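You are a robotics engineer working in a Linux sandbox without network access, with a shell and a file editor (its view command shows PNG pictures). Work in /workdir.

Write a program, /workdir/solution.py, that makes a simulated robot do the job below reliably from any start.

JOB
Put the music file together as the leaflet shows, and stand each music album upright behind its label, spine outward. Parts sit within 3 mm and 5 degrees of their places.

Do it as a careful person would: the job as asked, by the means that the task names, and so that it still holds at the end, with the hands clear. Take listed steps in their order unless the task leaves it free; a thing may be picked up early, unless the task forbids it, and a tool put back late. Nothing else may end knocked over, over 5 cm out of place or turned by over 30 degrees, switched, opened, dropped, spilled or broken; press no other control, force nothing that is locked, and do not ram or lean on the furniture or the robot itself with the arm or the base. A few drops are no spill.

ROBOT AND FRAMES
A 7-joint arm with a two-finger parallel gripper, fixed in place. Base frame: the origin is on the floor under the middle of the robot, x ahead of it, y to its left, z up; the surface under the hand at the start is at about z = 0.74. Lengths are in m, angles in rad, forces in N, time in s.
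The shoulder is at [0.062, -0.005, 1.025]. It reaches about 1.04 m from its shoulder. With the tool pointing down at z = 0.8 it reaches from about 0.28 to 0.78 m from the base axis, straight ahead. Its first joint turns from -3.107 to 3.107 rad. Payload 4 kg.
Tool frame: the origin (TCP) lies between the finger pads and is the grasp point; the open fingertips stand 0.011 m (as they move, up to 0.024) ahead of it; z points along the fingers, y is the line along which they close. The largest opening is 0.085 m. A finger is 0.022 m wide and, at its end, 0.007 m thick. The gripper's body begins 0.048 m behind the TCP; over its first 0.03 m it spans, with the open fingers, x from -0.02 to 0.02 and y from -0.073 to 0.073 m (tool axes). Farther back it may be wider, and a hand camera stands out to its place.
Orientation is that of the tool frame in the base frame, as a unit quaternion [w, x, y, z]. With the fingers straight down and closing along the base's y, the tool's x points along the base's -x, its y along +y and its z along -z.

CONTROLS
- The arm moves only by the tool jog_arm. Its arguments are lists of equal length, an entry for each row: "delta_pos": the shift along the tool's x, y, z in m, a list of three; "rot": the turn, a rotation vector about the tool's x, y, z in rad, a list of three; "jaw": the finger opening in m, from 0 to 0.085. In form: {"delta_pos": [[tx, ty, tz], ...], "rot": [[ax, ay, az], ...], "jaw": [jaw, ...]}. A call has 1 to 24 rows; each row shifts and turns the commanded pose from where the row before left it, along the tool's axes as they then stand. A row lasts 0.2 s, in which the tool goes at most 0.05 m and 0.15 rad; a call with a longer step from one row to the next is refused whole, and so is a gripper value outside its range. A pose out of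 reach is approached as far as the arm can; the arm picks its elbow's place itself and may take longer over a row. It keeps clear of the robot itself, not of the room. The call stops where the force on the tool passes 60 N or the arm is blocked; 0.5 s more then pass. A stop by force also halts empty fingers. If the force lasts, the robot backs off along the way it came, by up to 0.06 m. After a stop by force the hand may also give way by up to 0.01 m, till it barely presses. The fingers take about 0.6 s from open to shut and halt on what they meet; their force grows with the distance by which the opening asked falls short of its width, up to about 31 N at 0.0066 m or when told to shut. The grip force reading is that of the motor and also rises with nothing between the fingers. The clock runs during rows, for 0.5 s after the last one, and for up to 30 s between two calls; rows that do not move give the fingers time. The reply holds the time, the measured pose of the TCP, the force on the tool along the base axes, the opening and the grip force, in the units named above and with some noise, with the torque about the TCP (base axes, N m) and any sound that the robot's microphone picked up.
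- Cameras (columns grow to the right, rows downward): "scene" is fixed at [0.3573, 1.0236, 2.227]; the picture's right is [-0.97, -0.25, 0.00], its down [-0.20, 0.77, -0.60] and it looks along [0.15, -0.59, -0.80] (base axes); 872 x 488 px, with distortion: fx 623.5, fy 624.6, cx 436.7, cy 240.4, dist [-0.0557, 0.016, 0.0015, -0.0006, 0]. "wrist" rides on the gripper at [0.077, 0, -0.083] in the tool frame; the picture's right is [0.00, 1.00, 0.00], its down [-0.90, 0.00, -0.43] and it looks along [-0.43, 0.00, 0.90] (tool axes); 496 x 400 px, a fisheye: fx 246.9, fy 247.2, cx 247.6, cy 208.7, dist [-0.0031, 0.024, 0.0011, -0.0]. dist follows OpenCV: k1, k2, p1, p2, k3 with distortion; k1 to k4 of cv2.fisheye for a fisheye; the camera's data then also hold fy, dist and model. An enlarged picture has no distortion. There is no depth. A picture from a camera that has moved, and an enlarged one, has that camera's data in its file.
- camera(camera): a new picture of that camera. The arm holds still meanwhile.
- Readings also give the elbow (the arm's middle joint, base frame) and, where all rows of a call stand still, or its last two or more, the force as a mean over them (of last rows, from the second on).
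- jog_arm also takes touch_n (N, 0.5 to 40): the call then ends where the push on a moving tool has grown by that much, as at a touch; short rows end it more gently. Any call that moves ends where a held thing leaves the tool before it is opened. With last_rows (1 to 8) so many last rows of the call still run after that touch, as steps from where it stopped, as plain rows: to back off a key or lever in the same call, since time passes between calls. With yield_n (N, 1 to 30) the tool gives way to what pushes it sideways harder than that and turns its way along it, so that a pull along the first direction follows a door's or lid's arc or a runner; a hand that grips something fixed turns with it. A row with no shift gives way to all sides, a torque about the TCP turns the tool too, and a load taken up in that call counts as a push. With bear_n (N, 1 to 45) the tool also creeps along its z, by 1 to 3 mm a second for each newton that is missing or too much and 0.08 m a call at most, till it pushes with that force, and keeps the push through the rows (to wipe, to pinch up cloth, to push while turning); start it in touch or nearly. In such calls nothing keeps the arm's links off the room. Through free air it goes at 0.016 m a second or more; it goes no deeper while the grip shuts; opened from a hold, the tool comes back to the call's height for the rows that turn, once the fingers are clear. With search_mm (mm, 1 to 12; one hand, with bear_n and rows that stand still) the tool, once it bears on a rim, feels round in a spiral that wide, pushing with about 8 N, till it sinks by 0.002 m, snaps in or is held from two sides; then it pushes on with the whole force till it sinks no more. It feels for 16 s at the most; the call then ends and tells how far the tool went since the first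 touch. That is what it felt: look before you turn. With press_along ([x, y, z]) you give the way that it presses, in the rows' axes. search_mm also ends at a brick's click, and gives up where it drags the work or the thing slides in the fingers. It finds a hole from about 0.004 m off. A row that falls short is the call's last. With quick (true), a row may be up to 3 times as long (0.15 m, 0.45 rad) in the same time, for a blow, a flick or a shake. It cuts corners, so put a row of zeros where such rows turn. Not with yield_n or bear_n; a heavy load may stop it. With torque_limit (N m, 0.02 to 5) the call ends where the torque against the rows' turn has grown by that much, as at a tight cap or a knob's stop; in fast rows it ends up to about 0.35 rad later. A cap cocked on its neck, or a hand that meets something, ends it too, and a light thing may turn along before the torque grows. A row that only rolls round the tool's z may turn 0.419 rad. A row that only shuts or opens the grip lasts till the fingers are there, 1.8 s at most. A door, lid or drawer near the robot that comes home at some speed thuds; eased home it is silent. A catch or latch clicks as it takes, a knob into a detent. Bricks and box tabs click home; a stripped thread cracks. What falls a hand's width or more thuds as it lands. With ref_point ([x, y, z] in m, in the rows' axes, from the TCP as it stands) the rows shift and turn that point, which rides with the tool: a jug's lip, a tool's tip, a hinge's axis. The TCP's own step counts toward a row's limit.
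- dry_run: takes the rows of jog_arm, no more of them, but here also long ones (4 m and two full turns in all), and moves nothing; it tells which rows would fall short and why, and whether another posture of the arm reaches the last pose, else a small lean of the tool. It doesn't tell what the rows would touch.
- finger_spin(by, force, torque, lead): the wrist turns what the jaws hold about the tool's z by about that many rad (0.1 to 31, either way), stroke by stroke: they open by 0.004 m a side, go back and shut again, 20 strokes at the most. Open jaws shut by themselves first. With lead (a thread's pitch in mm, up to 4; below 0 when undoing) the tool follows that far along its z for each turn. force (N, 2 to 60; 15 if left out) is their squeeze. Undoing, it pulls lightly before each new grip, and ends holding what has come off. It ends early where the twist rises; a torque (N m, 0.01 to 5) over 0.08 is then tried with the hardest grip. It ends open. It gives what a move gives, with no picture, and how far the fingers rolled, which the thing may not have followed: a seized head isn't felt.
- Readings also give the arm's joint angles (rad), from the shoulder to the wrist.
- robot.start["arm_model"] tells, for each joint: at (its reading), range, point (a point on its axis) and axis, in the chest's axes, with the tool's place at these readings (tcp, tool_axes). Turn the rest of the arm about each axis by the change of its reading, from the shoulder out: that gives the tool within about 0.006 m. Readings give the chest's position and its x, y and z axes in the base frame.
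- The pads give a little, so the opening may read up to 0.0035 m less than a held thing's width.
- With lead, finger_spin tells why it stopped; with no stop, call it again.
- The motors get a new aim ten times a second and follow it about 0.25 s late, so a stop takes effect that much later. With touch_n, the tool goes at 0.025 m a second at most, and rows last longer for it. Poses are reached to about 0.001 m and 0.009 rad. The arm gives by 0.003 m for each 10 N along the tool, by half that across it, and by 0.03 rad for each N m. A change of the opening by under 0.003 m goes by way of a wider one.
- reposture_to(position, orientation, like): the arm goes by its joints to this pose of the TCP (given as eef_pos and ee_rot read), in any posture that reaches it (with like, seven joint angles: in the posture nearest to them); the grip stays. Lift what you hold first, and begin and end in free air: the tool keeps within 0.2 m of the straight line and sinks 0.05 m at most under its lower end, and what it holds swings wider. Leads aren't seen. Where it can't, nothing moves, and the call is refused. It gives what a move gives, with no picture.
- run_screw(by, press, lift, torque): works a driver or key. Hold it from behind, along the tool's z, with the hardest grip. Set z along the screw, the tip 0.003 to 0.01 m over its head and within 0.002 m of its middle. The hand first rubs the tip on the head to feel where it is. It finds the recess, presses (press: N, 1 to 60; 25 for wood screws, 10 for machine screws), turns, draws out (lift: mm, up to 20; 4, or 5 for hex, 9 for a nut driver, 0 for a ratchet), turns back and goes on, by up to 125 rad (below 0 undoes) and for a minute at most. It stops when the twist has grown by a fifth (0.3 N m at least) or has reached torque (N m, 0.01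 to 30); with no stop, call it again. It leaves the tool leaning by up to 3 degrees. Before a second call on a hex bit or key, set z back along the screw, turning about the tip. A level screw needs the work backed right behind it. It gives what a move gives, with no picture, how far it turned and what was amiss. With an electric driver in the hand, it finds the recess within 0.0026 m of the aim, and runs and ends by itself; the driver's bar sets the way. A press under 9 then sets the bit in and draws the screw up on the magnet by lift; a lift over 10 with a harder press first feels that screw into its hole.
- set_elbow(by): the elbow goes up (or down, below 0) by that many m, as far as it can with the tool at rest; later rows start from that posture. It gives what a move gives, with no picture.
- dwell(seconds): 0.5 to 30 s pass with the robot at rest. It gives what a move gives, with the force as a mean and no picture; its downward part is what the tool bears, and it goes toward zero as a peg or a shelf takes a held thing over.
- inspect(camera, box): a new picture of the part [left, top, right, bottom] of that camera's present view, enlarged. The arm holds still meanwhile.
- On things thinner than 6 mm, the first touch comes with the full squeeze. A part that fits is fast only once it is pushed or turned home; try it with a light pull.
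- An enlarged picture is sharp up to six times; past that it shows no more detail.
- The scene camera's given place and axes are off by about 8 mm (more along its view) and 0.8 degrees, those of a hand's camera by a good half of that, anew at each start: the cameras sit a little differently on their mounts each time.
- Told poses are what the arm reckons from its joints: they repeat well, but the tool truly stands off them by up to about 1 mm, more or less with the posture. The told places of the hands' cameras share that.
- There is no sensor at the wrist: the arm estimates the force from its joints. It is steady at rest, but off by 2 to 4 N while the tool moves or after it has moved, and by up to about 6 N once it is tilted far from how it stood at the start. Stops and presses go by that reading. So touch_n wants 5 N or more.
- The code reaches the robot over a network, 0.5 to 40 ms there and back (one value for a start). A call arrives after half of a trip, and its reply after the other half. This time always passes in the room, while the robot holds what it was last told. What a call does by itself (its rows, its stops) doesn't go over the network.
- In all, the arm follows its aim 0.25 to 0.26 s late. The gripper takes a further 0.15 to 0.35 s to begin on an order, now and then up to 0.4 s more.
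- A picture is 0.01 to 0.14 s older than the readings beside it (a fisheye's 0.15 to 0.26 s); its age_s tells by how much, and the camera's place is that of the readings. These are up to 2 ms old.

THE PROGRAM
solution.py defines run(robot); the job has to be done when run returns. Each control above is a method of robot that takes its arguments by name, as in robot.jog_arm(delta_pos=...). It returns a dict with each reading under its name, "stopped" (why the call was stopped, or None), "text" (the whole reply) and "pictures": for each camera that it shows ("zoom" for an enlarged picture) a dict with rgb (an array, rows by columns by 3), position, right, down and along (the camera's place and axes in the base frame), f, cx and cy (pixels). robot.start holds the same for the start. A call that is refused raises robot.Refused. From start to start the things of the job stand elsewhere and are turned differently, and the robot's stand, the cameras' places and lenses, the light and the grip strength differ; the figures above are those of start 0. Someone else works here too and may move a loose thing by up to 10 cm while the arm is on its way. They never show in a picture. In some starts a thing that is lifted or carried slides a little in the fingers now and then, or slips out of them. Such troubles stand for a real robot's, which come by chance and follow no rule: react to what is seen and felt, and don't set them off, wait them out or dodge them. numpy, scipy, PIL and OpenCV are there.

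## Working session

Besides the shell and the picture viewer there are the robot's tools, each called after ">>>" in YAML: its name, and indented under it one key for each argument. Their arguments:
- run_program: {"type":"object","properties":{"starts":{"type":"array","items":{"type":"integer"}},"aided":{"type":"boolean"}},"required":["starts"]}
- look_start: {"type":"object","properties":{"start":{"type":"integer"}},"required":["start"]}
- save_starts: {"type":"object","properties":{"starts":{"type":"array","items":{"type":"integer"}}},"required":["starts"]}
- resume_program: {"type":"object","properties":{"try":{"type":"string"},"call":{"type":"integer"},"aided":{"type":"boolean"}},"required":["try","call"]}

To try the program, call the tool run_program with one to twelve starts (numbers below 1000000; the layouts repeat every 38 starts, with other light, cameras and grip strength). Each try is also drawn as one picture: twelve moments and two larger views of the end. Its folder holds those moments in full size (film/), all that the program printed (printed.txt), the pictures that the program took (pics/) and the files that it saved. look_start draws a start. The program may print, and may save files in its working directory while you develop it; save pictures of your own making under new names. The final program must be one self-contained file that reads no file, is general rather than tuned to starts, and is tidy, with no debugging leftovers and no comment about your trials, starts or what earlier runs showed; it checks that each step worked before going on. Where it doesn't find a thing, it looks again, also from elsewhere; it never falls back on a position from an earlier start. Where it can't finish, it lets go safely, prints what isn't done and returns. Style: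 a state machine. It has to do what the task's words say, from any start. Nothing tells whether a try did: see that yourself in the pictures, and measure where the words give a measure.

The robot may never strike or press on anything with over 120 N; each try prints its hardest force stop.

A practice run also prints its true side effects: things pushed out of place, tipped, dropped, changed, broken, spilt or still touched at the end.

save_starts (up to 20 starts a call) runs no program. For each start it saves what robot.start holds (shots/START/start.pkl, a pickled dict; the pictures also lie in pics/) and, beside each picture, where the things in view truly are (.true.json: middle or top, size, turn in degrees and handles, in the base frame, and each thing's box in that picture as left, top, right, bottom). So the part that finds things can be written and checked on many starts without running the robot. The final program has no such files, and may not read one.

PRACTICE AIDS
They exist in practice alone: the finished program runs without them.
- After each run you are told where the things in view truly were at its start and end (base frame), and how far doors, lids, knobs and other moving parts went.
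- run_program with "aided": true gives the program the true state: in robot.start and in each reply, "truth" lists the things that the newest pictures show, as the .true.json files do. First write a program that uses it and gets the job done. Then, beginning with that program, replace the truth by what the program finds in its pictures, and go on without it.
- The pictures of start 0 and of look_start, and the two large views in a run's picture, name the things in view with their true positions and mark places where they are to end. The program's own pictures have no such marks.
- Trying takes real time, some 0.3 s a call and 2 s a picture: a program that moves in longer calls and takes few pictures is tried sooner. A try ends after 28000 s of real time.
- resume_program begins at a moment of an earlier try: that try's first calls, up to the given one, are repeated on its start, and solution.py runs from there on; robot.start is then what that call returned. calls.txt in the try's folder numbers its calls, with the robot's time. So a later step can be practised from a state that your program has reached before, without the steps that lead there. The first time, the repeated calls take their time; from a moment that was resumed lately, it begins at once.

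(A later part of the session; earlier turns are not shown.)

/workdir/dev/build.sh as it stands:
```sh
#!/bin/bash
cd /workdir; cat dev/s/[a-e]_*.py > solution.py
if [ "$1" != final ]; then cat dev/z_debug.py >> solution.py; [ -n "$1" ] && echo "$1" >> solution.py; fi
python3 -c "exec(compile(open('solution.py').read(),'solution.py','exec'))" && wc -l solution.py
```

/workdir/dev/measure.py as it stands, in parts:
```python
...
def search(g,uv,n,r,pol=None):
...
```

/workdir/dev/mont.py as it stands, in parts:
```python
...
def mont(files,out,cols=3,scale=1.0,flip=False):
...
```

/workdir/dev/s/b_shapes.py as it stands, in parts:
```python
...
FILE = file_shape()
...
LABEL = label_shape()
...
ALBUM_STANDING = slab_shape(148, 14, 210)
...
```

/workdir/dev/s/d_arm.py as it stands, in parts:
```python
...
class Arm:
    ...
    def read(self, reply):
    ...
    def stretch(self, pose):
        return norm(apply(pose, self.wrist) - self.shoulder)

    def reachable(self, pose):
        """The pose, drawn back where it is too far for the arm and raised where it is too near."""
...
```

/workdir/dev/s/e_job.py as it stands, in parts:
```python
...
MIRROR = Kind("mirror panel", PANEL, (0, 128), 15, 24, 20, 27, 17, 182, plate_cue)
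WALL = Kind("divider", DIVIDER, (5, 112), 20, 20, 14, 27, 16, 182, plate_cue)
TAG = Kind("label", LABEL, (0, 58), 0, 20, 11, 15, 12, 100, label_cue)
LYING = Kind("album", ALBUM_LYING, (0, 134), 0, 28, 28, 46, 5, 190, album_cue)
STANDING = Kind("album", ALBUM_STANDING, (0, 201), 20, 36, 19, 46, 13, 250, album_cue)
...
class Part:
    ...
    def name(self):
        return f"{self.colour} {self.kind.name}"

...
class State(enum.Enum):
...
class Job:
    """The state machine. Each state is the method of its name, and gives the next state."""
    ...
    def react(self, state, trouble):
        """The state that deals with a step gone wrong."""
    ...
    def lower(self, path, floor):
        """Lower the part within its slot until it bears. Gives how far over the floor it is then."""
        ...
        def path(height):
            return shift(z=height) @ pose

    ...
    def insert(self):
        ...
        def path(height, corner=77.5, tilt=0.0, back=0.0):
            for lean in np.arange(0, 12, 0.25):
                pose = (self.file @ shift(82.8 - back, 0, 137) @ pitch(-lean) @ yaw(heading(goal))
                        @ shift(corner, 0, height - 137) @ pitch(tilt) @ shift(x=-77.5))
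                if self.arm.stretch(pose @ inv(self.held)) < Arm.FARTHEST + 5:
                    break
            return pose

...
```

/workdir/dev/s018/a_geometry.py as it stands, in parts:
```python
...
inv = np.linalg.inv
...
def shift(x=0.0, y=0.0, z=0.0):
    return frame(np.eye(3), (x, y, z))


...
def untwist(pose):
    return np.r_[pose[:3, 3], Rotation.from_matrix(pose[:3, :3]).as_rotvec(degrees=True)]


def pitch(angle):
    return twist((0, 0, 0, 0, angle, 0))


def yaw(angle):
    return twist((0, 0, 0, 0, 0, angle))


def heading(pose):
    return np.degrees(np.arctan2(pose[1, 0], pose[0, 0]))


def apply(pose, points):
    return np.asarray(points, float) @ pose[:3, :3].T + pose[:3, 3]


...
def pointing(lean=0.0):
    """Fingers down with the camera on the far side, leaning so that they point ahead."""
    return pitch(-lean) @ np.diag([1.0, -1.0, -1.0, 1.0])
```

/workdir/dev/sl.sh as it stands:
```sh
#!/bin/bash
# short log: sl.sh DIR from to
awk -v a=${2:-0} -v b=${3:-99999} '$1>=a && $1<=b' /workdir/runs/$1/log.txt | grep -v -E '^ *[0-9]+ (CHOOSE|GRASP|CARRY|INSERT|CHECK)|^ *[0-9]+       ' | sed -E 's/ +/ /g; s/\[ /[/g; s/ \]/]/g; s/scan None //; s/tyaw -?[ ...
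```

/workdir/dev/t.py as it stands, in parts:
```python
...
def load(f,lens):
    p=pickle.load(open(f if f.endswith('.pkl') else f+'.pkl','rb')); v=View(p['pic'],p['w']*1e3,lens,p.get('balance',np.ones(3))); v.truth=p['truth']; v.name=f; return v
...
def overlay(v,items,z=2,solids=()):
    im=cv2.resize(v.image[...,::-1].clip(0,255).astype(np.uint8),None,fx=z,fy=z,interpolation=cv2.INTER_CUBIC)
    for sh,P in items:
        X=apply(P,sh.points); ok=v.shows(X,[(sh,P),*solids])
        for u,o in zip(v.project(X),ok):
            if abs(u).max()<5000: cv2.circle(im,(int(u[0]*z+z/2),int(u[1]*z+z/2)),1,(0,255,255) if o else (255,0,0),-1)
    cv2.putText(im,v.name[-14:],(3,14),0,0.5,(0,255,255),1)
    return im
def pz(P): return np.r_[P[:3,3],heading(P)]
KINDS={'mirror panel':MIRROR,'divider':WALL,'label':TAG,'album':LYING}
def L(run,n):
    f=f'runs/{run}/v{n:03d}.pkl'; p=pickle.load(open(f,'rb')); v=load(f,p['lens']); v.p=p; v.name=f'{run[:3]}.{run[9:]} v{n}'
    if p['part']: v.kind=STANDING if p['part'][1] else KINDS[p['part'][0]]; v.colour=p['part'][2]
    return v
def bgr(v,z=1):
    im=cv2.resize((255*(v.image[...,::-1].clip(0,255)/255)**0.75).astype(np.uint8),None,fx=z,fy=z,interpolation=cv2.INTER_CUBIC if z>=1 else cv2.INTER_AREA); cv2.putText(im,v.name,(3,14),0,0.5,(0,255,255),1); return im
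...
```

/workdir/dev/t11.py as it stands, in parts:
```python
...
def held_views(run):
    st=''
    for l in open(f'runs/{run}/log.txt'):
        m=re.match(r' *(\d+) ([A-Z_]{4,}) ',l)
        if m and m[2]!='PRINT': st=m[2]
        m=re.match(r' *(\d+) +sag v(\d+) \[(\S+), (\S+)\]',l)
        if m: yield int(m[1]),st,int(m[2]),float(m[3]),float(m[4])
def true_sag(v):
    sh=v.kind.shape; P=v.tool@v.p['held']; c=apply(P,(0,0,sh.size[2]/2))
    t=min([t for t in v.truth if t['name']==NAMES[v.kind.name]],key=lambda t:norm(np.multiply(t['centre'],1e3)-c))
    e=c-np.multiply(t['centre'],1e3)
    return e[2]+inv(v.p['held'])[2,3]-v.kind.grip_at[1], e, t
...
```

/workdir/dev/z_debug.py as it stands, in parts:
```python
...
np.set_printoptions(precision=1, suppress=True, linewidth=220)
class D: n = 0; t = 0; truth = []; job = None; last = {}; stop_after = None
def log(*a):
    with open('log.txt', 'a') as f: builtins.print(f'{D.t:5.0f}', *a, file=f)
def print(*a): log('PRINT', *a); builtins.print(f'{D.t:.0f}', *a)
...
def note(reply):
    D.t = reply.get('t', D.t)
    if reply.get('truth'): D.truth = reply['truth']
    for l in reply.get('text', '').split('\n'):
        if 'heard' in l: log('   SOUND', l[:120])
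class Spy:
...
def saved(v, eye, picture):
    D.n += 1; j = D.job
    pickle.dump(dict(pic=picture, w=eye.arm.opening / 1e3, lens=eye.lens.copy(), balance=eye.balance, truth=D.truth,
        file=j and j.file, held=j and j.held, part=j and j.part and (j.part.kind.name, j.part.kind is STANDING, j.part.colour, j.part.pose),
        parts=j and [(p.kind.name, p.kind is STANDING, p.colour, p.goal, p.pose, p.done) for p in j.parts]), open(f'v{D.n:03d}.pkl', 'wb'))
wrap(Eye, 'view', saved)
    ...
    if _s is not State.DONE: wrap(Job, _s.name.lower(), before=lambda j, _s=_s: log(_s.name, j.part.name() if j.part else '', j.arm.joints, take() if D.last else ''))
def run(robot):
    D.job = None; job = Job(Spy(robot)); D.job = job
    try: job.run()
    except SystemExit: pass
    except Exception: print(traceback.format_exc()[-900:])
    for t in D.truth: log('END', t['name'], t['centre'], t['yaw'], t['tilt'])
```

View /workdir/pics/a.png

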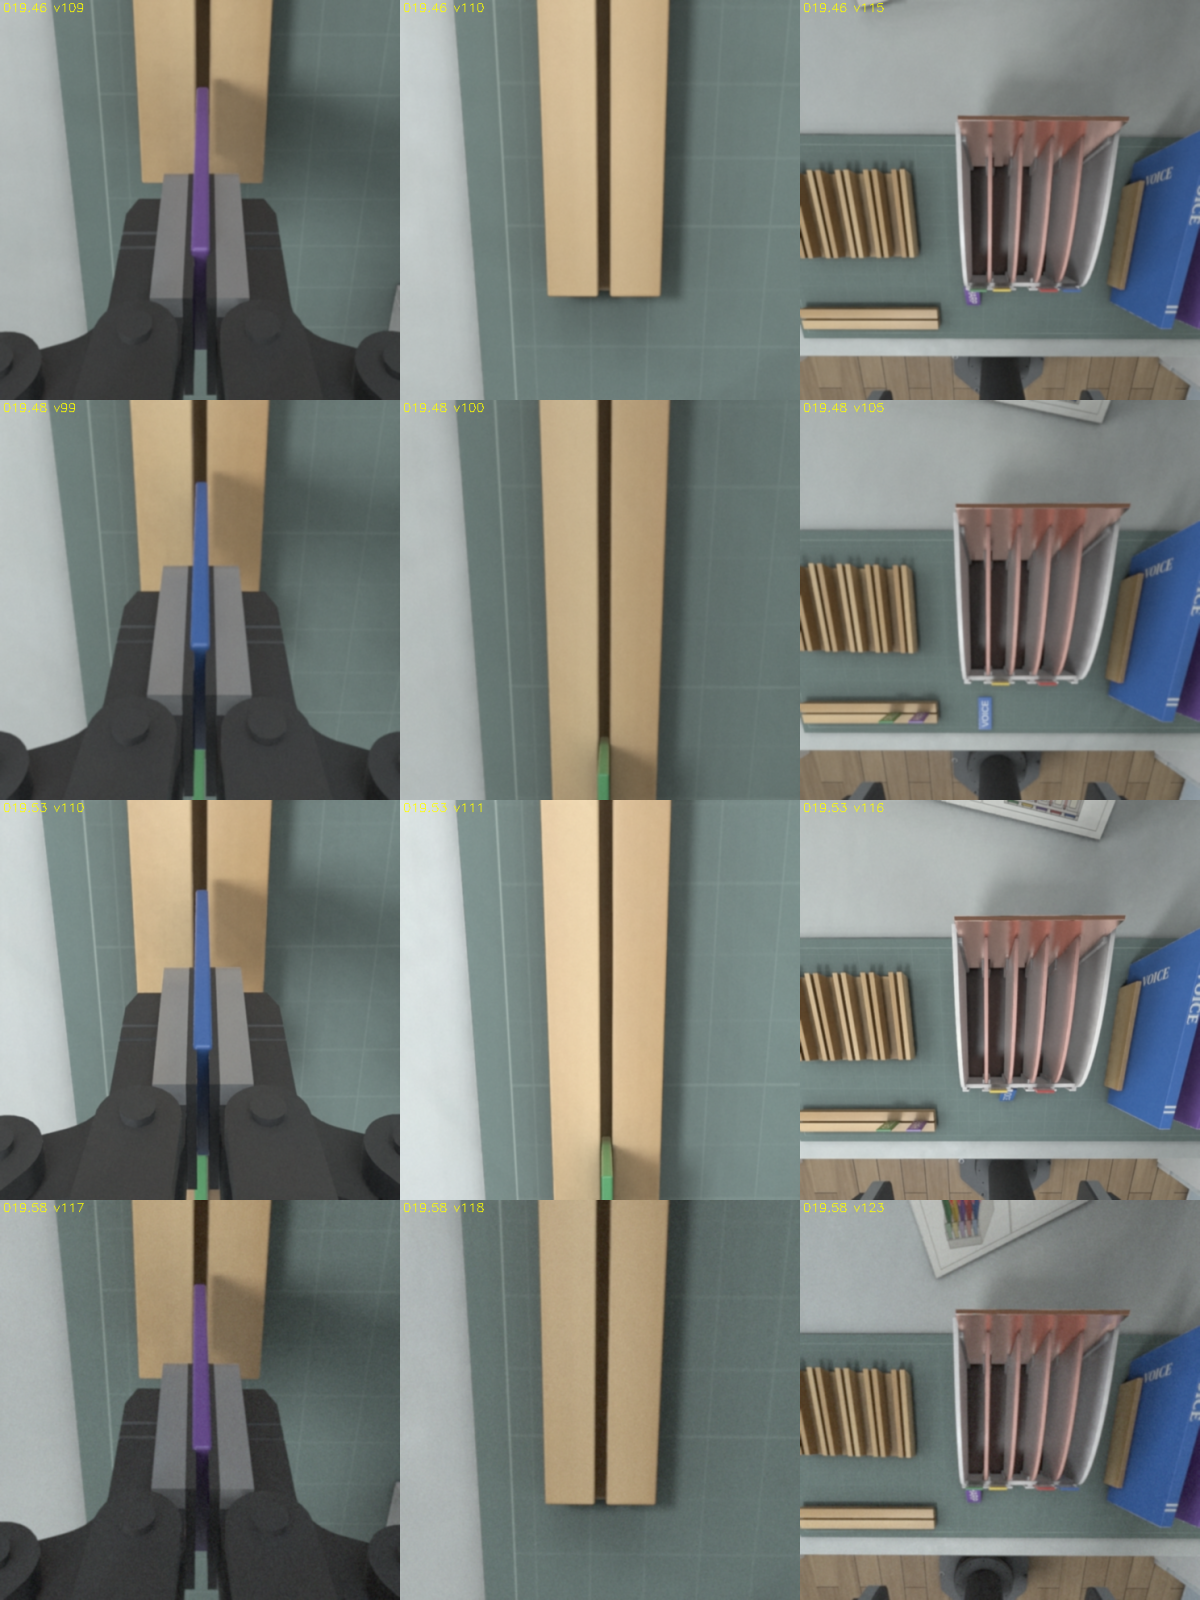

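View /workdir/runs/019_start46/film.png

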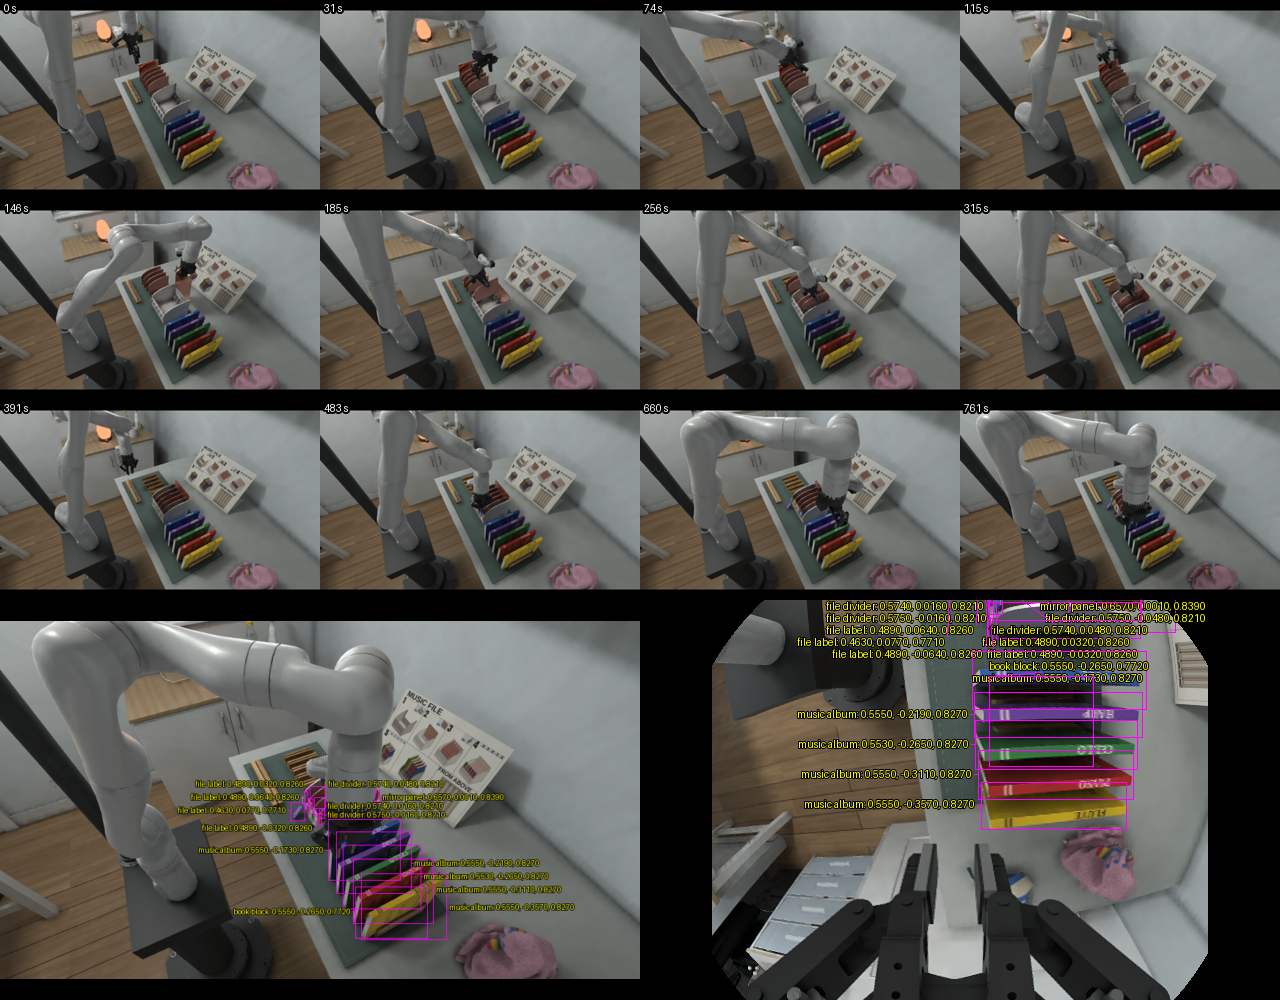

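```bash
cd /workdir; cat > dev/t19.py <<'EOF'
exec(open('/workdir/dev/t11.py').read().split("if __name__")[0])
for d in sorted(glob.glob(f'runs/{sys.argv[1]}_*')):
    run=d[5:]; out=[]; prev=None
    for t,st,n,sag,cl in held_views(run):
        v=L(run,n); ts,e,tt=true_sag(v); key=(v.kind,v.colour,tuple(v.p['part'][3][:2,3].round(1)))
        if prev and prev[0]==key and abs(ts-prev[1])>2 and st!='STAND_UP' and abs(ts)<70: out.append((t,f'{t}:{st[:3]}:{v.kind.name[:3]}{"S" if v.kind is STANDING else ""}:{ts-prev[1]:+.0f}'))
        if (not prev or prev[0]!=key) and 3<abs(ts)<70: out.append((t,f'{t}:{st[:3]}:{v.kind.name[:3]}:={ts:.0f}'))
        prev=key,ts
    for l in open(f'runs/{run}/log.txt'):
        m=re.match(r' *(\d+) PRINT (\w+) \(\w+ (\w+).*left the fingers',l)
        if m: out.append((int(m[1]),f'{m[1]}:{m[2][:3]}:{m[3][:3]}:OUT'))
    print(run,' '.join(o for _,o in sorted(out)))
EOF
python3 dev/t19.py 018; python3 dev/t19.py 019
```

```text
018_start14 239:INS:div:+5 343:CAR:div:+5
018_start19 130:CAR:mir:+6 321:INS:div:-4 560:GRA:lab:=24 567:put:lab:OUT
018_start31 
018_start4 181:GRA:div:+5 345:CAR:div:+6 684:GRA:alb:+7
018_start40 
018_start41 127:car:mir:OUT
018_start42 888:GRA:alb:+22 971:CAR:albS:+8 1221:INS:albS:+4
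018_start43 
018_start44 
018_start5 343:CAR:div:+5 508:CAR:lab:+2 1023:GRA:albS:+20 1046:CAR:albS:+6
018_start7 
018_start9 479:CAR:lab:+2
019_start46 559:car:lab:OUT
019_start48 115:GRA:mir:+15 177:car:div:OUT 190:GRA:div:+20 214:CAR:div:+4 510:car:lab:OUT
019_start49 
019_start50 124:CAR:mir:+6 211:PUT:mir:+5
019_start51 563:GRA:lab:=6
019_start53 181:GRA:div:+4 355:GRA:div:+29 568:car:lab:OUT
019_start54 
019_start55 
019_start56 
019_start58 116:GRA:mir:+28 588:car:lab:OUT
019_start59 
019_start60 124:CAR:mir:+7 240:CAR:div:+5 669:CAR:albS:+7
```

```bash
cd /workdir; cat > /tmp/v.py <<'EOF'
exec(open('/workdir/dev/t.py').read())
ims=[]
for s,ns in ((50,(25,27,29,31)),(60,())):
    for n in ns:
        v=L(f'019_start{s}',n); im=bgr(v); ims.append(cv2.resize(im,(400,400),interpolation=cv2.INTER_AREA))
for f in sorted(glob.glob('runs/019_start50/film/*'))[4:10]: print(f)
for f in sorted(glob.glob('runs/019_start50/film/*'))[4:8]: ims.append(cv2.resize(cv2.imread(f),(400,225)))
mont(ims,'pics/a.png',4)
for n in (26,28,30,32,34,36,37,38):
    v=L('019_start50',n); print(n,[(t['centre'],t['yaw'],t['tilt']) for t in v.truth if t['name'] in('mirror panel',)],pz(v.tool@v.p['held']),untwist(v.tool@v.p['held'])[3:],[(t['centre'],t['yaw'],t['tilt']) for t in v.truth if t['name'] in('music file',)])
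print([t for t in v.truth if t['name']=='mirror panel'])
EOF
python3 /tmp/v.py; awk '$1>=118 && $1<=152' runs/019_start50/log.txt | grep -E "INSERT|CARRY|STOP" | cut -c1-200;  awk '$2>=124 && $2<=152' runs/019_start50/calls.txt | tr '\n' ';'; echo; dev/sl.sh 019_start60 1075 1115; echo; dev/sl.sh 019_start51 520 585; echo; dev/sl.sh 019_start53 172 250
```

```text
runs/019_start50/film/04_115s.png
runs/019_start50/film/05_135s.png
runs/019_start50/film/06_160s.png
runs/019_start50/film/07_189s.png
runs/019_start50/film/08_225s.png
runs/019_start50/film/09_282s.png
26 [([0.696, 0.001, 1.002], 90.0, 1)] [696.25  -0.27 928.18  90.08] [ 0.09 -0.02 90.08] [([0.674, 0.0, 0.818], -90.0, 0)]
28 [([0.733, 0.008, 0.99], 90.0, 6)] [739.24  -0.94 909.2   89.92] [-7.39  1.02 90.  ] [([0.674, 0.0, 0.818], -90.0, 0)]
30 [([0.693, 0.001, 1.013], 90.0, 1)] [693.73  -0.02 930.83  89.69] [-0.08  0.06 89.69] [([0.674, 0.0, 0.818], -90.0, 0)]
32 [([0.735, 0.007, 0.992], 90.0, 7)] [741.29  -2.34 911.38  89.69] [-7.84  1.37 89.77] [([0.674, 0.0, 0.818], -90.0, 0)]
34 [([0.693, 0.002, 1.011], 90.0, 1)] [693.89   0.84 929.78  90.04] [-0.19 -0.14 90.04] [([0.674, 0.0, 0.818], -90.0, 0)]
36 [([0.734, 0.007, 0.991], 90.0, 7)] [740.6   -1.23 910.58  89.87] [-7.64  0.94 89.96] [([0.674, 0.0, 0.818], -90.0, 0)]
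37 [([0.68, 0.336, 1.006], 1.0, 1)] [678.98 335.68 930.32   1.45] [-0.06  0.08  1.45] []
38 [([0.687, 0.336, 0.858], 1.0, 0)] [687.75 335.98 773.29   1.34] [ 0.16 -0.06  1.34] []
[{'name': 'mirror panel', 'centre': [0.687, 0.336, 0.858], 'size': [0.155, 0.004, 0.16], 'yaw': 1.0, 'tilt': 0, 'foot_top_z': [0.778, 0.938]}]
  118 CARRY copper mirror panel [ 0.6  0.9  0.   0.9  0.1  1.1 -0.6] 
  124 INSERT copper mirror panel [-0.2  0.9 -0.4  0.4  0.1  1.8  1.5] 
  150    STOP jog_arm stopped in row 2: the force on the tool changed by as much as was asked F [2.2, 1.0, -4.1]
  150    REACT v28 scan None fit None -> CARRY
  150 CARRY copper mirror panel [-0.2  1.1 -0.4  0.3  0.1  1.7  1.6] 
  152 INSERT copper mirror panel [-0.2  0.9 -0.4  0.4  0.1  1.9  1.5] 
68 124.2 s jog_arm;69 124.2 s inspect;70 124.3 s inspect;71 125.6 s jog_arm;72 125.7 s inspect;73 125.7 s inspect;74 126.9 s jog_arm;75 128.4 s jog_arm;76 129.5 s jog_arm;77 130.7 s jog_arm;78 131.8 s jog_arm;79 132.9 s jog_arm;80 134.1 s jog_arm;81 135.2 s jog_arm;82 137.1 s jog_arm;83 138.7 s jog_arm;84 139.8 s jog_arm;85 140.9 s jog_arm;86 142.1 s jog_arm;87 143.2 s jog_arm;88 144.3 s jog_arm;89 145.4 s jog_arm;90 147.6 s jog_arm;91 149.5 s jog_arm;92 151.2 s jog_arm;
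1079 [-4.8,0.55]  hold v161 fit [1.0] grip [0.2 -0.2 201.6] err [0. 0.3 -0.] tilt 0
 1085 PRINT carry (blue album): the file does not show
 1085 REACT v163 scan 0.35 fit [0.42, 0.27, 0.17] -> CARRY
 1087 PRINT carry (blue album): the file does not show
 1087 REACT v165 scan 0.34 fit [0.48, 0.25, 0.19] -> CARRY
 1090 PRINT carry (blue album): the file does not show
 1090 REACT v167 scan 0.34 fit [0.48, 0.25, 0.2] -> PUT_BACK
 1090 PUT_BACK blue album [-0.1 0.3 -0.1 1.1 0. 1.4 0.] 
1094 [-0.61,0.47]  hold v168 fit [1.0] grip [0.2 -0.1 201.] err [0.2 0.1 -0.3] tilt 0
 1104 feel 55 -2.2 -1.9 -2.2 -3.5 -3.0 -2.8 -2.6
 1109 STOP jog_arm stopped in row 11: the force on the tool changed by as much as was asked F [0.9, -0.9, -0.5]
 1109 lower -0.4 F [0.9 -0.9 -0.5]
 1110 WITHDRAW blue album [-0.5 0.6 -0. 1.3 -0.2 0.9 0.6] 
 1113 LOCATE blue album 

520 [-0.6,0.63]  hold v101 fit [0.42] grip [-0.7 0. 57.3] err [-0.8 0.4 -0.6] tilt 0
 524 file v102 fit [0.71] [573.3 49.7 746.4 -0.3] err [-0.7 -0.3 -1.1] tilt 0
524 [-0.2,0.52]  hold v103 fit [0.08] grip [-0.7 0. 57.1] err [-0.3 0.4 0.4] tilt 0
 525 file v104 fit [0.74] [573.2 49.8 746.4 -0.3] err [-0.8 -0.2 -1.1] tilt 0
525 [0.2,0.47]  hold v105 fit [0.5] grip [-0.7 0. 57.3] err [0.3 0.2 0.2] tilt 0
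 535 feel 83 1.5 1.7 1.6 1.1 2.2 1.6 1.9
 544 file v107 fit [0.76] [573.4 49.9 746.1 -0.1] err [-0.6 -0.1 -1.4] tilt 0
 544 verify green label v107 scan 0.12 fit [0.83] [-2.8 -1.8 7.2 0. -0. 0.] False err [1.4 -2.7 6.3] tilt 0
 544 PRINT check (green label): it does not sit in its place
 544 REACT v107 fit None -> WITHDRAW
 544 WITHDRAW green label [0.9 0. 0.5 2.3 0.3 0.6 -0.7] 
 547 LOCATE green label 
 556 measure v108 scan 0.68 fit [0.91] [489. 113. 801.3 90.1] err [-0. -1. 6.3] tilt 0
 558 measure v109 scan 0.32 fit [0.98] [488.4 111.4 801.3 89.5] err [-0.6 -2.6 6.3] tilt 0
563 [5.79,0.51]  hold v110 fit [0.42] grip [-0.3 -0. 64.] err [-0.6 -2.3 0.3] tilt 0
 565 file v111 fit [0.74] [573.4 49.4 746.3 -0.3] err [-0.6 -0.6 -1.2] tilt 0
565 [0.4,0.46]  hold v112 fit [0.33] grip [-0.3 -0. 64.4] err [0.6 -1.8 -0.3] tilt 0
 566 file v113 fit [0.78] [573.1 49.2 746.7 -0.3] err [-0.9 -0.8 -0.8] tilt 0
566 [0.2,0.4]  hold v114 fit [0.25] grip [-0.3 -0. 64.6] err [0.4 -2.1 0.1] tilt 0
 576 feel 83 1.4 1.7 1.4 2.3 4.3 2.3 2.8

 173 measure v32 scan 0.71 fit [1.0] [584.5 349.2 751.8 0.5] err [0.5 0.2 -0.7] tilt 0
 175 measure v33 scan 0.56 fit [0.97] [584.5 349.2 751.8 0.5] err [0.5 0.2 -0.7] tilt 0
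179 [-0.0,0.39] 181 [5.41,0.39]  hold v35 fit [1.0] grip [5.1 0.3 117.6] err [-0.9 -0.2 -2.3] tilt 1
 186 file v36 fit [0.79] [573.9 50.8 746.2 0.3] err [-0.1 0.8 -1.3] tilt 0
186 [0.6,0.69]  hold v37 fit [1.0] grip [5.1 0.4 118.2] err [-0.7 -1.5 -3.] tilt 1
 188 file v38 fit [0.73] [573. 50.8 746.1 0.1] err [-1. 0.8 -1.4] tilt 0
188 [0.0,0.52]  hold v39 fit [1.0] grip [5.1 0.3 118.2] err [-0.2 -1.2 -3.] tilt 9
196 [-0.2,0.49]  hold v40 fit [1.0] grip [5.1 0.4 118.] err [-0.7 -1.2 -3.9] tilt 9
198 [0.2,0.53]  hold v41 fit [1.0] grip [5.1 0.4 118.2] err [-0.7 -1.2 -4.3] tilt 9
202 [-0.2,0.52]  hold v42 fit [1.0] grip [5.1 0.4 118.] err [-0.7 -1.2 -3.9] tilt 9
206 [-0.2,0.52]  hold v43 fit [1.0] grip [5.1 0.5 117.8] err [-0.7 -1.3 -3.9] tilt 9
209 [0.2,0.53]  hold v44 fit [1.0] grip [5.1 0.5 118.] err [-0.7 -1.2 -4.3] tilt 9
 212 feel 90 0.2 0.5 0.8 1.5 5.2 BEAR@82 4.1 BEAR@82 4.0 BEAR@82 4.1 BEAR@82 4.1 BEAR@82 4.1 BEAR@82
 212 PRINT insert (pink divider): it does not go into its slot
 212 REACT v44 fit None -> PUT_BACK
 212 PUT_BACK pink divider [0.2 0.3 0.1 2. 0.1 0.4 -0.3] 
217 [-0.2,0.5]  hold v45 fit [0.96] grip [5.1 0.4 117.8] err [-0.5 -0.8 -2.2] tilt 1
 226 feel 36 0.2 0.1 1.1 2.2 0.6 1.4 -0.3
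 230 STOP jog_arm stopped in row 11: the force on the tool changed by as much as was asked F [-2.5, -3.9, 2.3]
 230 lower -0.2 F [-2.5 -3.9 2.3]
 232 WITHDRAW pink divider [0.7 0.7 0. 1.4 0.3 0.7 -0.9] 
 234 LOCATE pink divider 
 237 measure v46 scan 0.73 fit [1.0] [585. 349.4 751.8 0.7] err [1. 0.4 -0.7] tilt 0
 239 measure v47 scan 0.55 fit [0.95] [584.2 349.3 751.8 0.7] err [0.2 0.3 -0.7] tilt 0
243 [-0.2,0.4] 245 [-0.3,0.42]  hold v49 fit [1.0] grip [5.1 0.3 112.] err [0.1 -0. -0.7] tilt 0
```

View /workdir/pics/a.png

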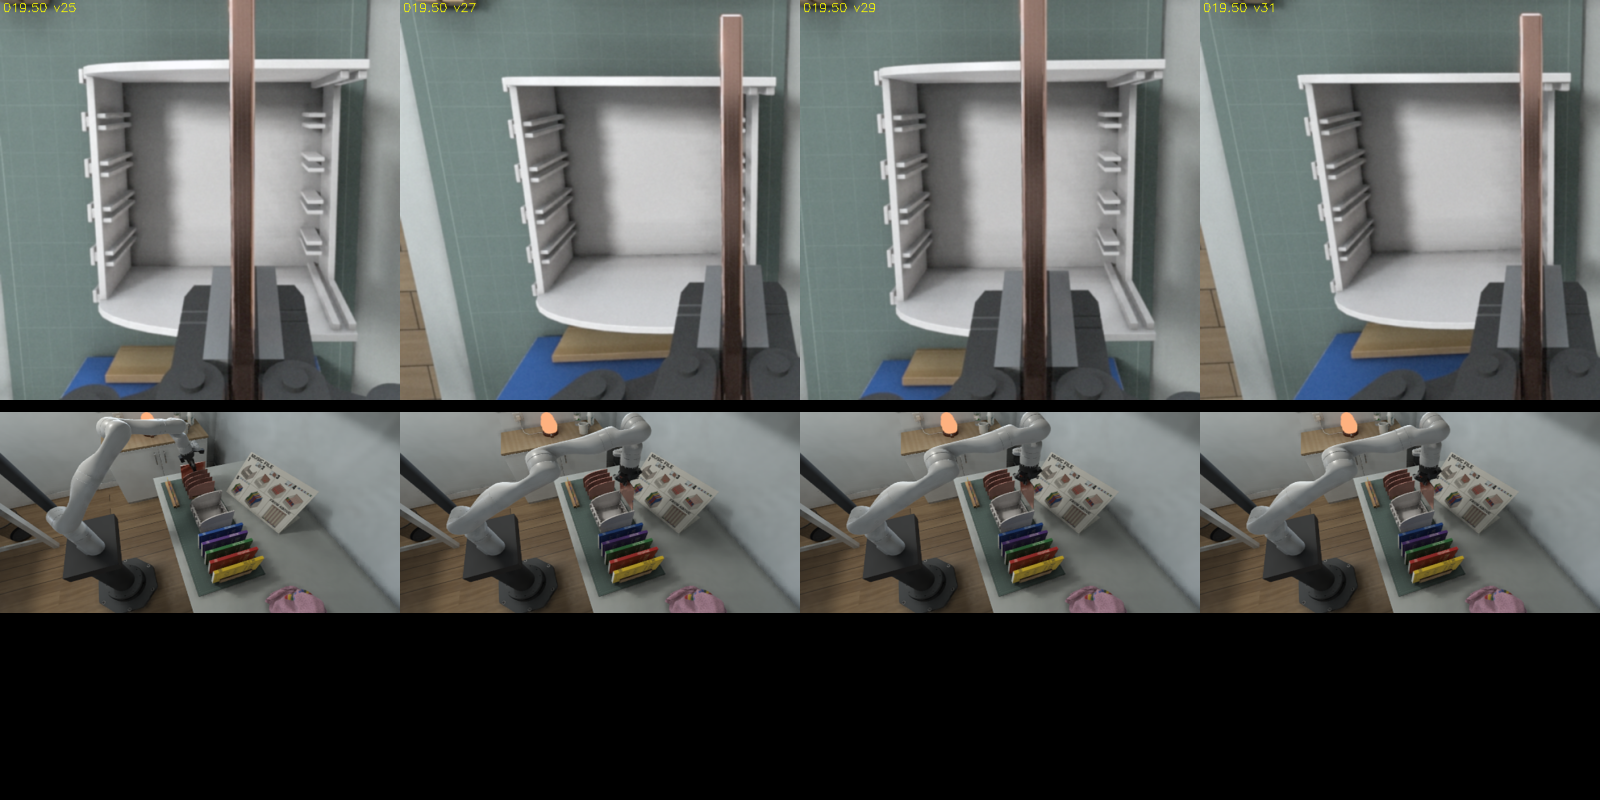

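```bash
cd /workdir; cat > dev/t20.py <<'EOF'
exec(open('/workdir/dev/t11.py').read().split("if __name__")[0])
for d in sorted(glob.glob('runs/01[89]_*')):
    run=d[5:]; prev=None; first=True
    for t,st,n,sag,cl in held_views(run):
        v=L(run,n); ts,e,tt=true_sag(v); key=(v.kind,v.colour,tuple(v.p['part'][3][:2,3].round(1)))
        c=apply(inv(v.tool@v.p['held']),np.multiply(tt['centre'],1e3)); 
        loc=pitch(-v.kind.lean)[:3,:3]@np.diag([1,-1,-1])@apply(inv(v.tool),np.multiply(tt['centre'],1e3))
        if v.kind is MIRROR and st=='INSERT' and first:
            first=False; P=v.tool@v.p['held']; lean=np.degrees(np.arcsin(-P[0,2]))
            if lean>0.5: print(run,'lean at hover',round(lean,1),pz(v.p['file']).round())
        if prev and prev[0]==key and 2.5<abs(ts-prev[1])<12 and st!='STAND_UP' and v.kind is not TAG: print('   ',run,t,st,v.kind.name,'moved',(loc-prev[2]).round(1),'sag',sag,'tilt',prev[3],tt['tilt'],'yaw',tt['yaw'],round(heading(v.tool@v.p['held']),1), 'held pitch',untwist(yaw(-heading(v.tool@v.p['held']))@v.tool@v.p['held'])[3:5].round(1))
        prev=key,ts,loc,tt['tilt']
EOF
python3 dev/t20.py
```

```text
018_start14 lean at hover 3.6 [ 673. -100.  747.    0.]
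    018_start14 239 INSERT divider moved [-1.1  0.8 -5.1] sag 6.4 tilt 0 8 yaw -90.0 -0.1 held pitch [-0.1 -7.8]
    018_start14 343 CARRY divider moved [ 1.3 -0.5 -5. ] sag 7.8 tilt 0 2 yaw -90.0 -0.2 held pitch [ 0.1 -0.1]
    018_start19 130 CARRY mirror panel moved [ 1.3 -0.2 -6.4] sag 13.2 tilt 0 1 yaw 90.0 90.0 held pitch [-0.1 -0. ]
    018_start19 321 INSERT divider moved [-5.2  0.1  3.6] sag -3.8 tilt 8 11 yaw -90.0 -0.2 held pitch [ 0. -0.]
018_start4 lean at hover 2.8 [673. -49. 746.  -0.]
    018_start4 181 GRASP divider moved [ 0.2  0.4 -5.3] sag 5.8 tilt 1 1 yaw -91.0 -0.6 held pitch [ 0.1 -0. ]
    018_start4 345 CARRY divider moved [ 0.6  0.5 -5.6] sag 6.0 tilt 0 2 yaw -90.0 0.0 held pitch [ 0.  -0.1]
    018_start4 684 GRASP album moved [-0.3  0.8 -6.6] sag 7.2 tilt 90 90 yaw -90.0 0.1 held pitch [ 0.2 -0.1]
    018_start4 721 PUT_BACK album moved [-4.3 -0.1 -0.9] sag 9.8 tilt 3 8 yaw -90.0 0.4 held pitch [0.6 0.9]
018_start42 lean at hover 3.4 [674. -50. 747.  -0.]
    018_start42 971 CARRY album moved [-0.3  0.8 -7.5] sag -6.4 tilt 0 1 yaw -90.0 0.3 held pitch [0.1 0.1]
    018_start42 1221 INSERT album moved [-0.5  0.4 -4.5] sag 12.0 tilt 0 0 yaw -89.0 0.5 held pitch [0.  0.2]
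    018_start5 343 CARRY divider moved [ 0.5 -1.  -5.5] sag 8.48 tilt 0 3 yaw -90.0 0.3 held pitch [-0.1 -0.1]
    018_start5 1046 CARRY album moved [ 0.4  1.1 -6. ] sag -0.6 tilt 0 1 yaw -90.0 0.3 held pitch [-0.1  0.1]
018_start7 lean at hover 3.6 [674.  49. 746.  -0.]
    019_start48 214 CARRY divider moved [ 0.5  0.2 -3.8] sag 4.69 tilt 0 2 yaw -90.0 -0.1 held pitch [0.2 0.1]
    019_start50 124 CARRY mirror panel moved [ 1.2 -0.1 -6.5] sag 8.0 tilt 0 1 yaw 90.0 90.1 held pitch [ 0.  -0.1]
019_start50 lean at hover 4.1 [674.   0. 747.  -0.]
    019_start50 211 PUT_BACK mirror panel moved [ 0.4 -0.4 -5.4] sag 9.2 tilt 7 1 yaw 1.0 1.4 held pitch [-0.1  0.1]
    019_start53 181 GRASP divider moved [ 0.8 -0.4 -4. ] sag 5.41 tilt 0 1 yaw -90.0 0.4 held pitch [-0.1 -0.1]
019_start56 lean at hover 2.9 [672. -50. 747.  -0.]
019_start58 lean at hover 3.8 [674. -50. 747.  -0.]
    019_start60 124 CARRY mirror panel moved [ 1.7  0.4 -7.2] sag 7.8 tilt 0 1 yaw 90.0 90.1 held pitch [0.  0.3]
019_start60 lean at hover 3.3 [674.  50. 746.  -0.]
    019_start60 240 CARRY divider moved [-0.1 -0.5 -4.7] sag 6.2 tilt 0 2 yaw -90.0 -0.1 held pitch [-0.1 -0.1]
    019_start60 669 CARRY album moved [ 0.5 -0.3 -6.6] sag 7.0 tilt 0 1 yaw -90.0 -0.1 held pitch [ 0.1 -0.1]
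```

>>> save_starts:
  starts: [46,48,50,53,55,58,60,41]

```text
shots/46: start.pkl, pics/000_scene.true.json, pics/000_wrist.true.json
shots/48: start.pkl, pics/000_scene.true.json, pics/000_wrist.true.json
shots/50: start.pkl, pics/000_scene.true.json, pics/000_wrist.true.json
shots/53: start.pkl, pics/000_scene.true.json, pics/000_wrist.true.json
shots/55: start.pkl, pics/000_scene.true.json, pics/000_wrist.true.json
shots/58: start.pkl, pics/000_scene.true.json, pics/000_wrist.true.json
shots/60: start.pkl, pics/000_scene.true.json, pics/000_wrist.true.json
shots/41: start.pkl, pics/000_scene.true.json, pics/000_wrist.true.json
```

```bash
cd /workdir; python3 - <<'EOF'
import re,glob,collections,numpy as np
M=collections.defaultdict(list)
for f in sorted(glob.glob('runs/01[89]_*/log.txt')):
    cur=''
    for l in open(f):
        m=re.search(r'(CARRY|INSERT|CHECK) (\w+) (\w+)',l)
        if m and 'REACT' not in l: cur=m[1],m[3]
        m=re.search(r'file v\d+ scan (\S+) fit \[(.*?)\] .*err \[(.*?)\]',l)
        if m:
            e=np.array(m[3].split(),float); M[cur].append((float(m[2].split(',')[-1]),abs(e[:2]).max(),len(m[2].split(','))))
for k,a in M.items(): print(k,len(a),np.percentile(a,[0,5,50,100],0).T.round(2).tolist())
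EOF
cat > /tmp/v.py <<'EOF'
exec(open('/workdir/dev/t.py').read())
ims=[]
v=L('019_start60',162); F=v.p['file']; sol=[(ALBUM_STANDING if p[1] else KINDS[p[0]].shape,F@p[3]) for p in v.p['parts'] if p[5]]+[(ALBUM_STANDING,v.tool@v.p['held'])]
ims.append(cv2.resize(overlay(v,[(FILE,F)],1,sol),(660,660)))
for n in (106,107):
    v=L('019_start51',n); F=v.p['file']; ims.append(cv2.resize(overlay(v,[(LABEL,F@shift(-84.9,64,48)@yaw(90))],1),(660,660)))
mont(ims,'pics/a.png',3)
EOF
python3 /tmp/v.py; grep -n -B3 -A3 -E " (548|555)\.[0-9] s" runs/019_start46/calls.txt | awk '{print $1,$2,$4}' | tr '\n' ';'; echo; awk '$2>=576 && $2<=590' runs/019_start58/calls.txt | tr '\n' ';'; echo;  awk '$2>=783 && $2<=792' runs/019_start55/calls.txt | tr '\n' ';'; echo; awk '$2>=204 && $2<=212' runs/019_start50/calls.txt | tr '\n' ';'; echo; awk '$2>=498 && $2<=512' runs/019_start48/calls.txt | tr '\n' ';'; ls runs/01[0-3]*/ | head -30; grep -l resume runs/*/printed.txt
```

```text
('CARRY', 'mirror') 28 [[0.91, 0.91, 0.96, 1.0], [0.2, 0.2, 0.6, 1.6], [1.0, 1.0, 1.0, 1.0]]
('INSERT', 'mirror') 27 [[0.92, 0.92, 0.98, 1.0], [0.1, 0.2, 0.5, 1.9], [1.0, 1.0, 1.0, 1.0]]
('CHECK', 'mirror') 22 [[0.63, 0.64, 0.71, 0.75], [0.1, 0.21, 0.7, 1.9], [1.0, 1.0, 1.0, 1.0]]
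('CARRY', 'divider') 91 [[0.73, 0.76, 0.82, 0.89], [0.1, 0.2, 0.8, 2.4], [1.0, 1.0, 1.0, 1.0]]
('INSERT', 'divider') 90 [[0.62, 0.65, 0.73, 0.83], [0.2, 0.3, 1.0, 3.2], [1.0, 1.0, 1.0, 1.0]]
('CHECK', 'divider') 88 [[0.7, 0.78, 0.83, 0.88], [0.2, 0.4, 0.7, 2.2], [1.0, 1.0, 1.0, 1.0]]
('CARRY', 'label') 107 [[0.59, 0.71, 0.82, 0.93], [0.1, 0.23, 0.7, 2.8], [1.0, 1.0, 1.0, 1.0]]
('INSERT', 'label') 106 [[0.57, 0.66, 0.81, 0.91], [0.1, 0.3, 0.9, 2.4], [1.0, 1.0, 1.0, 1.0]]
('CHECK', 'label') 106 [[0.68, 0.72, 0.8, 0.89], [0.2, 0.3, 0.8, 2.1], [1.0, 1.0, 1.0, 1.0]]
('CARRY', 'album') 76 [[0.53, 0.58, 0.71, 0.87], [0.3, 0.4, 1.05, 3.0], [1.0, 1.0, 1.0, 1.0]]
('CHECK', 'album') 85 [[0.51, 0.59, 0.72, 0.84], [0.3, 0.4, 0.9, 2.4], [1.0, 1.0, 1.0, 1.0]]
411-411 540.0 inspect;412-412 541.1 jog_arm;413-413 546.9 reposture_to;414:414 548.5 jog_arm;415:415 548.5 inspect;416-416 550.1 jog_arm;417-417 550.1 inspect;418-418 552.7 jog_arm;419-419 553.8 jog_arm;420:420 555.3 jog_arm;421:421 555.4 inspect;422-422 557.1 jog_arm;423-423 559.3 jog_arm;424-424 560.6 jog_arm;
438 577.2 s jog_arm;439 577.2 s inspect;440 578.8 s jog_arm;441 578.9 s inspect;442 581.5 s jog_arm;443 582.6 s jog_arm;444 584.1 s jog_arm;445 584.1 s inspect;446 585.9 s jog_arm;447 588.1 s jog_arm;448 589.3 s jog_arm;
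556 784.4 s jog_arm;557 785.5 s jog_arm;558 786.7 s jog_arm;559 787.6 s jog_arm;560 789.5 s jog_arm;561 789.5 s inspect;562 790.2 s jog_arm;563 791.0 s jog_arm;564 791.7 s jog_arm;
140 204.3 s jog_arm;141 206.0 s jog_arm;142 207.7 s jog_arm;143 211.1 s jog_arm;144 211.1 s inspect;
377 498.4 s jog_arm;378 498.5 s inspect;379 500.0 s jog_arm;380 500.1 s inspect;381 502.6 s jog_arm;382 503.9 s jog_arm;383 505.4 s jog_arm;384 505.4 s inspect;385 507.2 s jog_arm;386 510.1 s jog_arm;387 511.2 s jog_arm;runs/010_start0/:
calls.txt
d00.pkl
d00.png
d01.pkl
d01.png
d02.pkl
d02.png
d03.pkl
d03.png
d10.pkl
d10.png
d11.pkl
d11.png
d12.pkl
d12.png
d13.pkl
d13.png
d20.pkl
d20.png
d21.pkl
d21.png
d22.pkl
d22.png
d23.pkl
d23.png
d30.pkl
d30.png
d31.pkl
d31.png
```

View /workdir/pics/a.png

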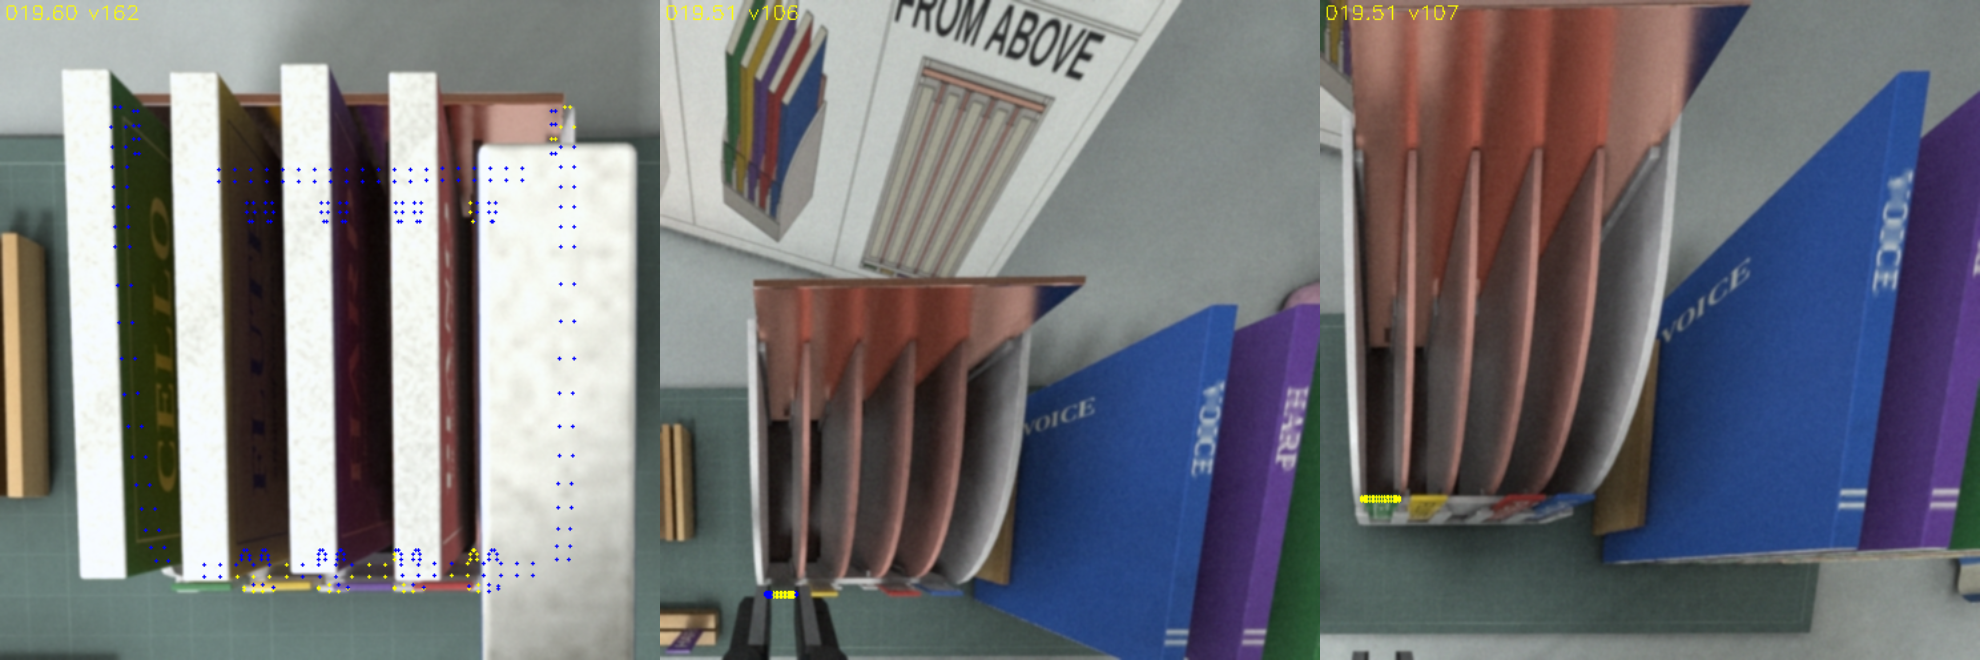

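```bash
cd /workdir; python3 - <<'EOF'
import sys; sys.path.insert(0,'dev'); from sub import sub
sub('z_debug.py',[
("p.goal, p.pose, p.done) for p in j.parts]),","p.goal, p.pose, p.done) for p in j.parts], homes=j and [p.home for p in j.parts], slots=j and j.album_slots, extra=j and getattr(j, 'faces', None)),"),
(("def run(robot):","    except SystemExit"),'''RESUME = []
def restore(robot):
    def when(e): return [float(l.split()[1]) for l in open(f'/workdir/runs/{e[0]}/calls.txt') if l.split()[0] == str(e[1])][0]
    run, call, view, state, *more = min(RESUME, key=lambda e: abs(when(e) - robot.start['t']))
    start = pickle.load(open(f"/workdir/shots/{run.split('start')[1].split('_')[0]}/start.pkl", 'rb'))
    spy = Spy(robot); spy.start = {**start, **{k: v for k, v in robot.start.items() if k != 'pictures'}}
    job = Job(spy); D.job = job; note(robot.start)
    p = pickle.load(open(f'/workdir/runs/{run}/v{view:03d}.pkl', 'rb'))
    job.eye.lens[:], job.eye.balance, job.file = p['lens'], p['balance'], p['file']
    K = {'mirror panel': MIRROR, 'divider': WALL, 'label': TAG, 'album': LYING}
    job.parts = [Part(STANDING if q[1] else K[q[0]], q[2], q[3], q[4], q[4], q[5]) for q in p['parts']]
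    for q, h in zip(job.parts, p.get('homes') or []): q.home = h
    job.album_slots = p.get('slots') or [q.pose @ shift(x=-30) for q in job.parts if q.kind is LYING][:1]
    if p['part']: job.part = [q for q in job.parts if q.kind.name == p['part'][0] and q.colour == p['part'][2] and (q.pose is p['part'][3] or (q.pose is not None and p['part'][3] is not None and np.allclose(q.pose, p['part'][3])))][0]
    job.held, job.surveys = p['held'], 1
    job.arm.holding = bool(robot.start['grip_force'] > 15 and 1.2 < job.arm.opening < 17); job.arm.jaw = 0 if job.arm.holding else round(job.arm.opening)
    for f in more: f(job)
    return job, State[state]
def run(robot):
    D.job = None
    if RESUME: job, state = restore(robot)
    else: job, state = Job(Spy(robot)), State.FIND_FILE
    D.job = job
    try:
        while state is not State.DONE:
            try: state = getattr(job, state.name.lower())()
            except Trouble as trouble: state = job.react(state, trouble)
            if D.until and D.until(job, state): break
'''),
("stop_after = None","stop_after = None; until = None"),
])
EOF
cat > dev/x/r1.py <<'EOF'
def deep(job): object.__setattr__(TAG, 'grip_at', (0, 44)); D.until = lambda j, s: s.name in ('CHOOSE', 'WITHDRAW', 'PUT_BACK')
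def short(job):
    arm = job.arm; part = job.part; print('pose', pz(arm.pose), arm.stretch(arm.pose), arm.joints, arm.shoulder)
    x, y, z = apply(part.goal, (0, 55, 305)); goal = job.file @ shift(x - 130, y, z) @ pointing(38)
    for g in (arm.reachable(goal), shift(z=40) @ arm.pose):
        r = untwist(inv(arm.pose) @ g); print(pz(g), arm.stretch(g), arm.robot.dry_run(delta_pos=[(r[:3] / 1e3).tolist()], rot=[np.radians(r[3:]).tolist()], jaw=[0.019])['text'][:600])
    print(job.arm.robot.start['text'][:700]); raise SystemExit
RESUME = [('019_start46', 417, 109, 'GRASP', deep), ('019_start58', 441, 117, 'GRASP', deep), ('019_start55', 561, 134, 'CHECK', short)]
EOF
dev/build.sh "$(cat dev/x/r1.py)"; python3 -c "
import pickle; s=pickle.load(open('shots/46/start.pkl','rb')); print(s.keys())"
```

```text
1430 solution.py
dict_keys(['stopped', 'text', 't', 'eef_pos', 'ee_rot', 'contact_force', 'moment', 'gripper_width', 'grip_force', 'joint angles', 'elbow', 'chest position', 'chest axes', 'pictures', 'arm_model'])
```

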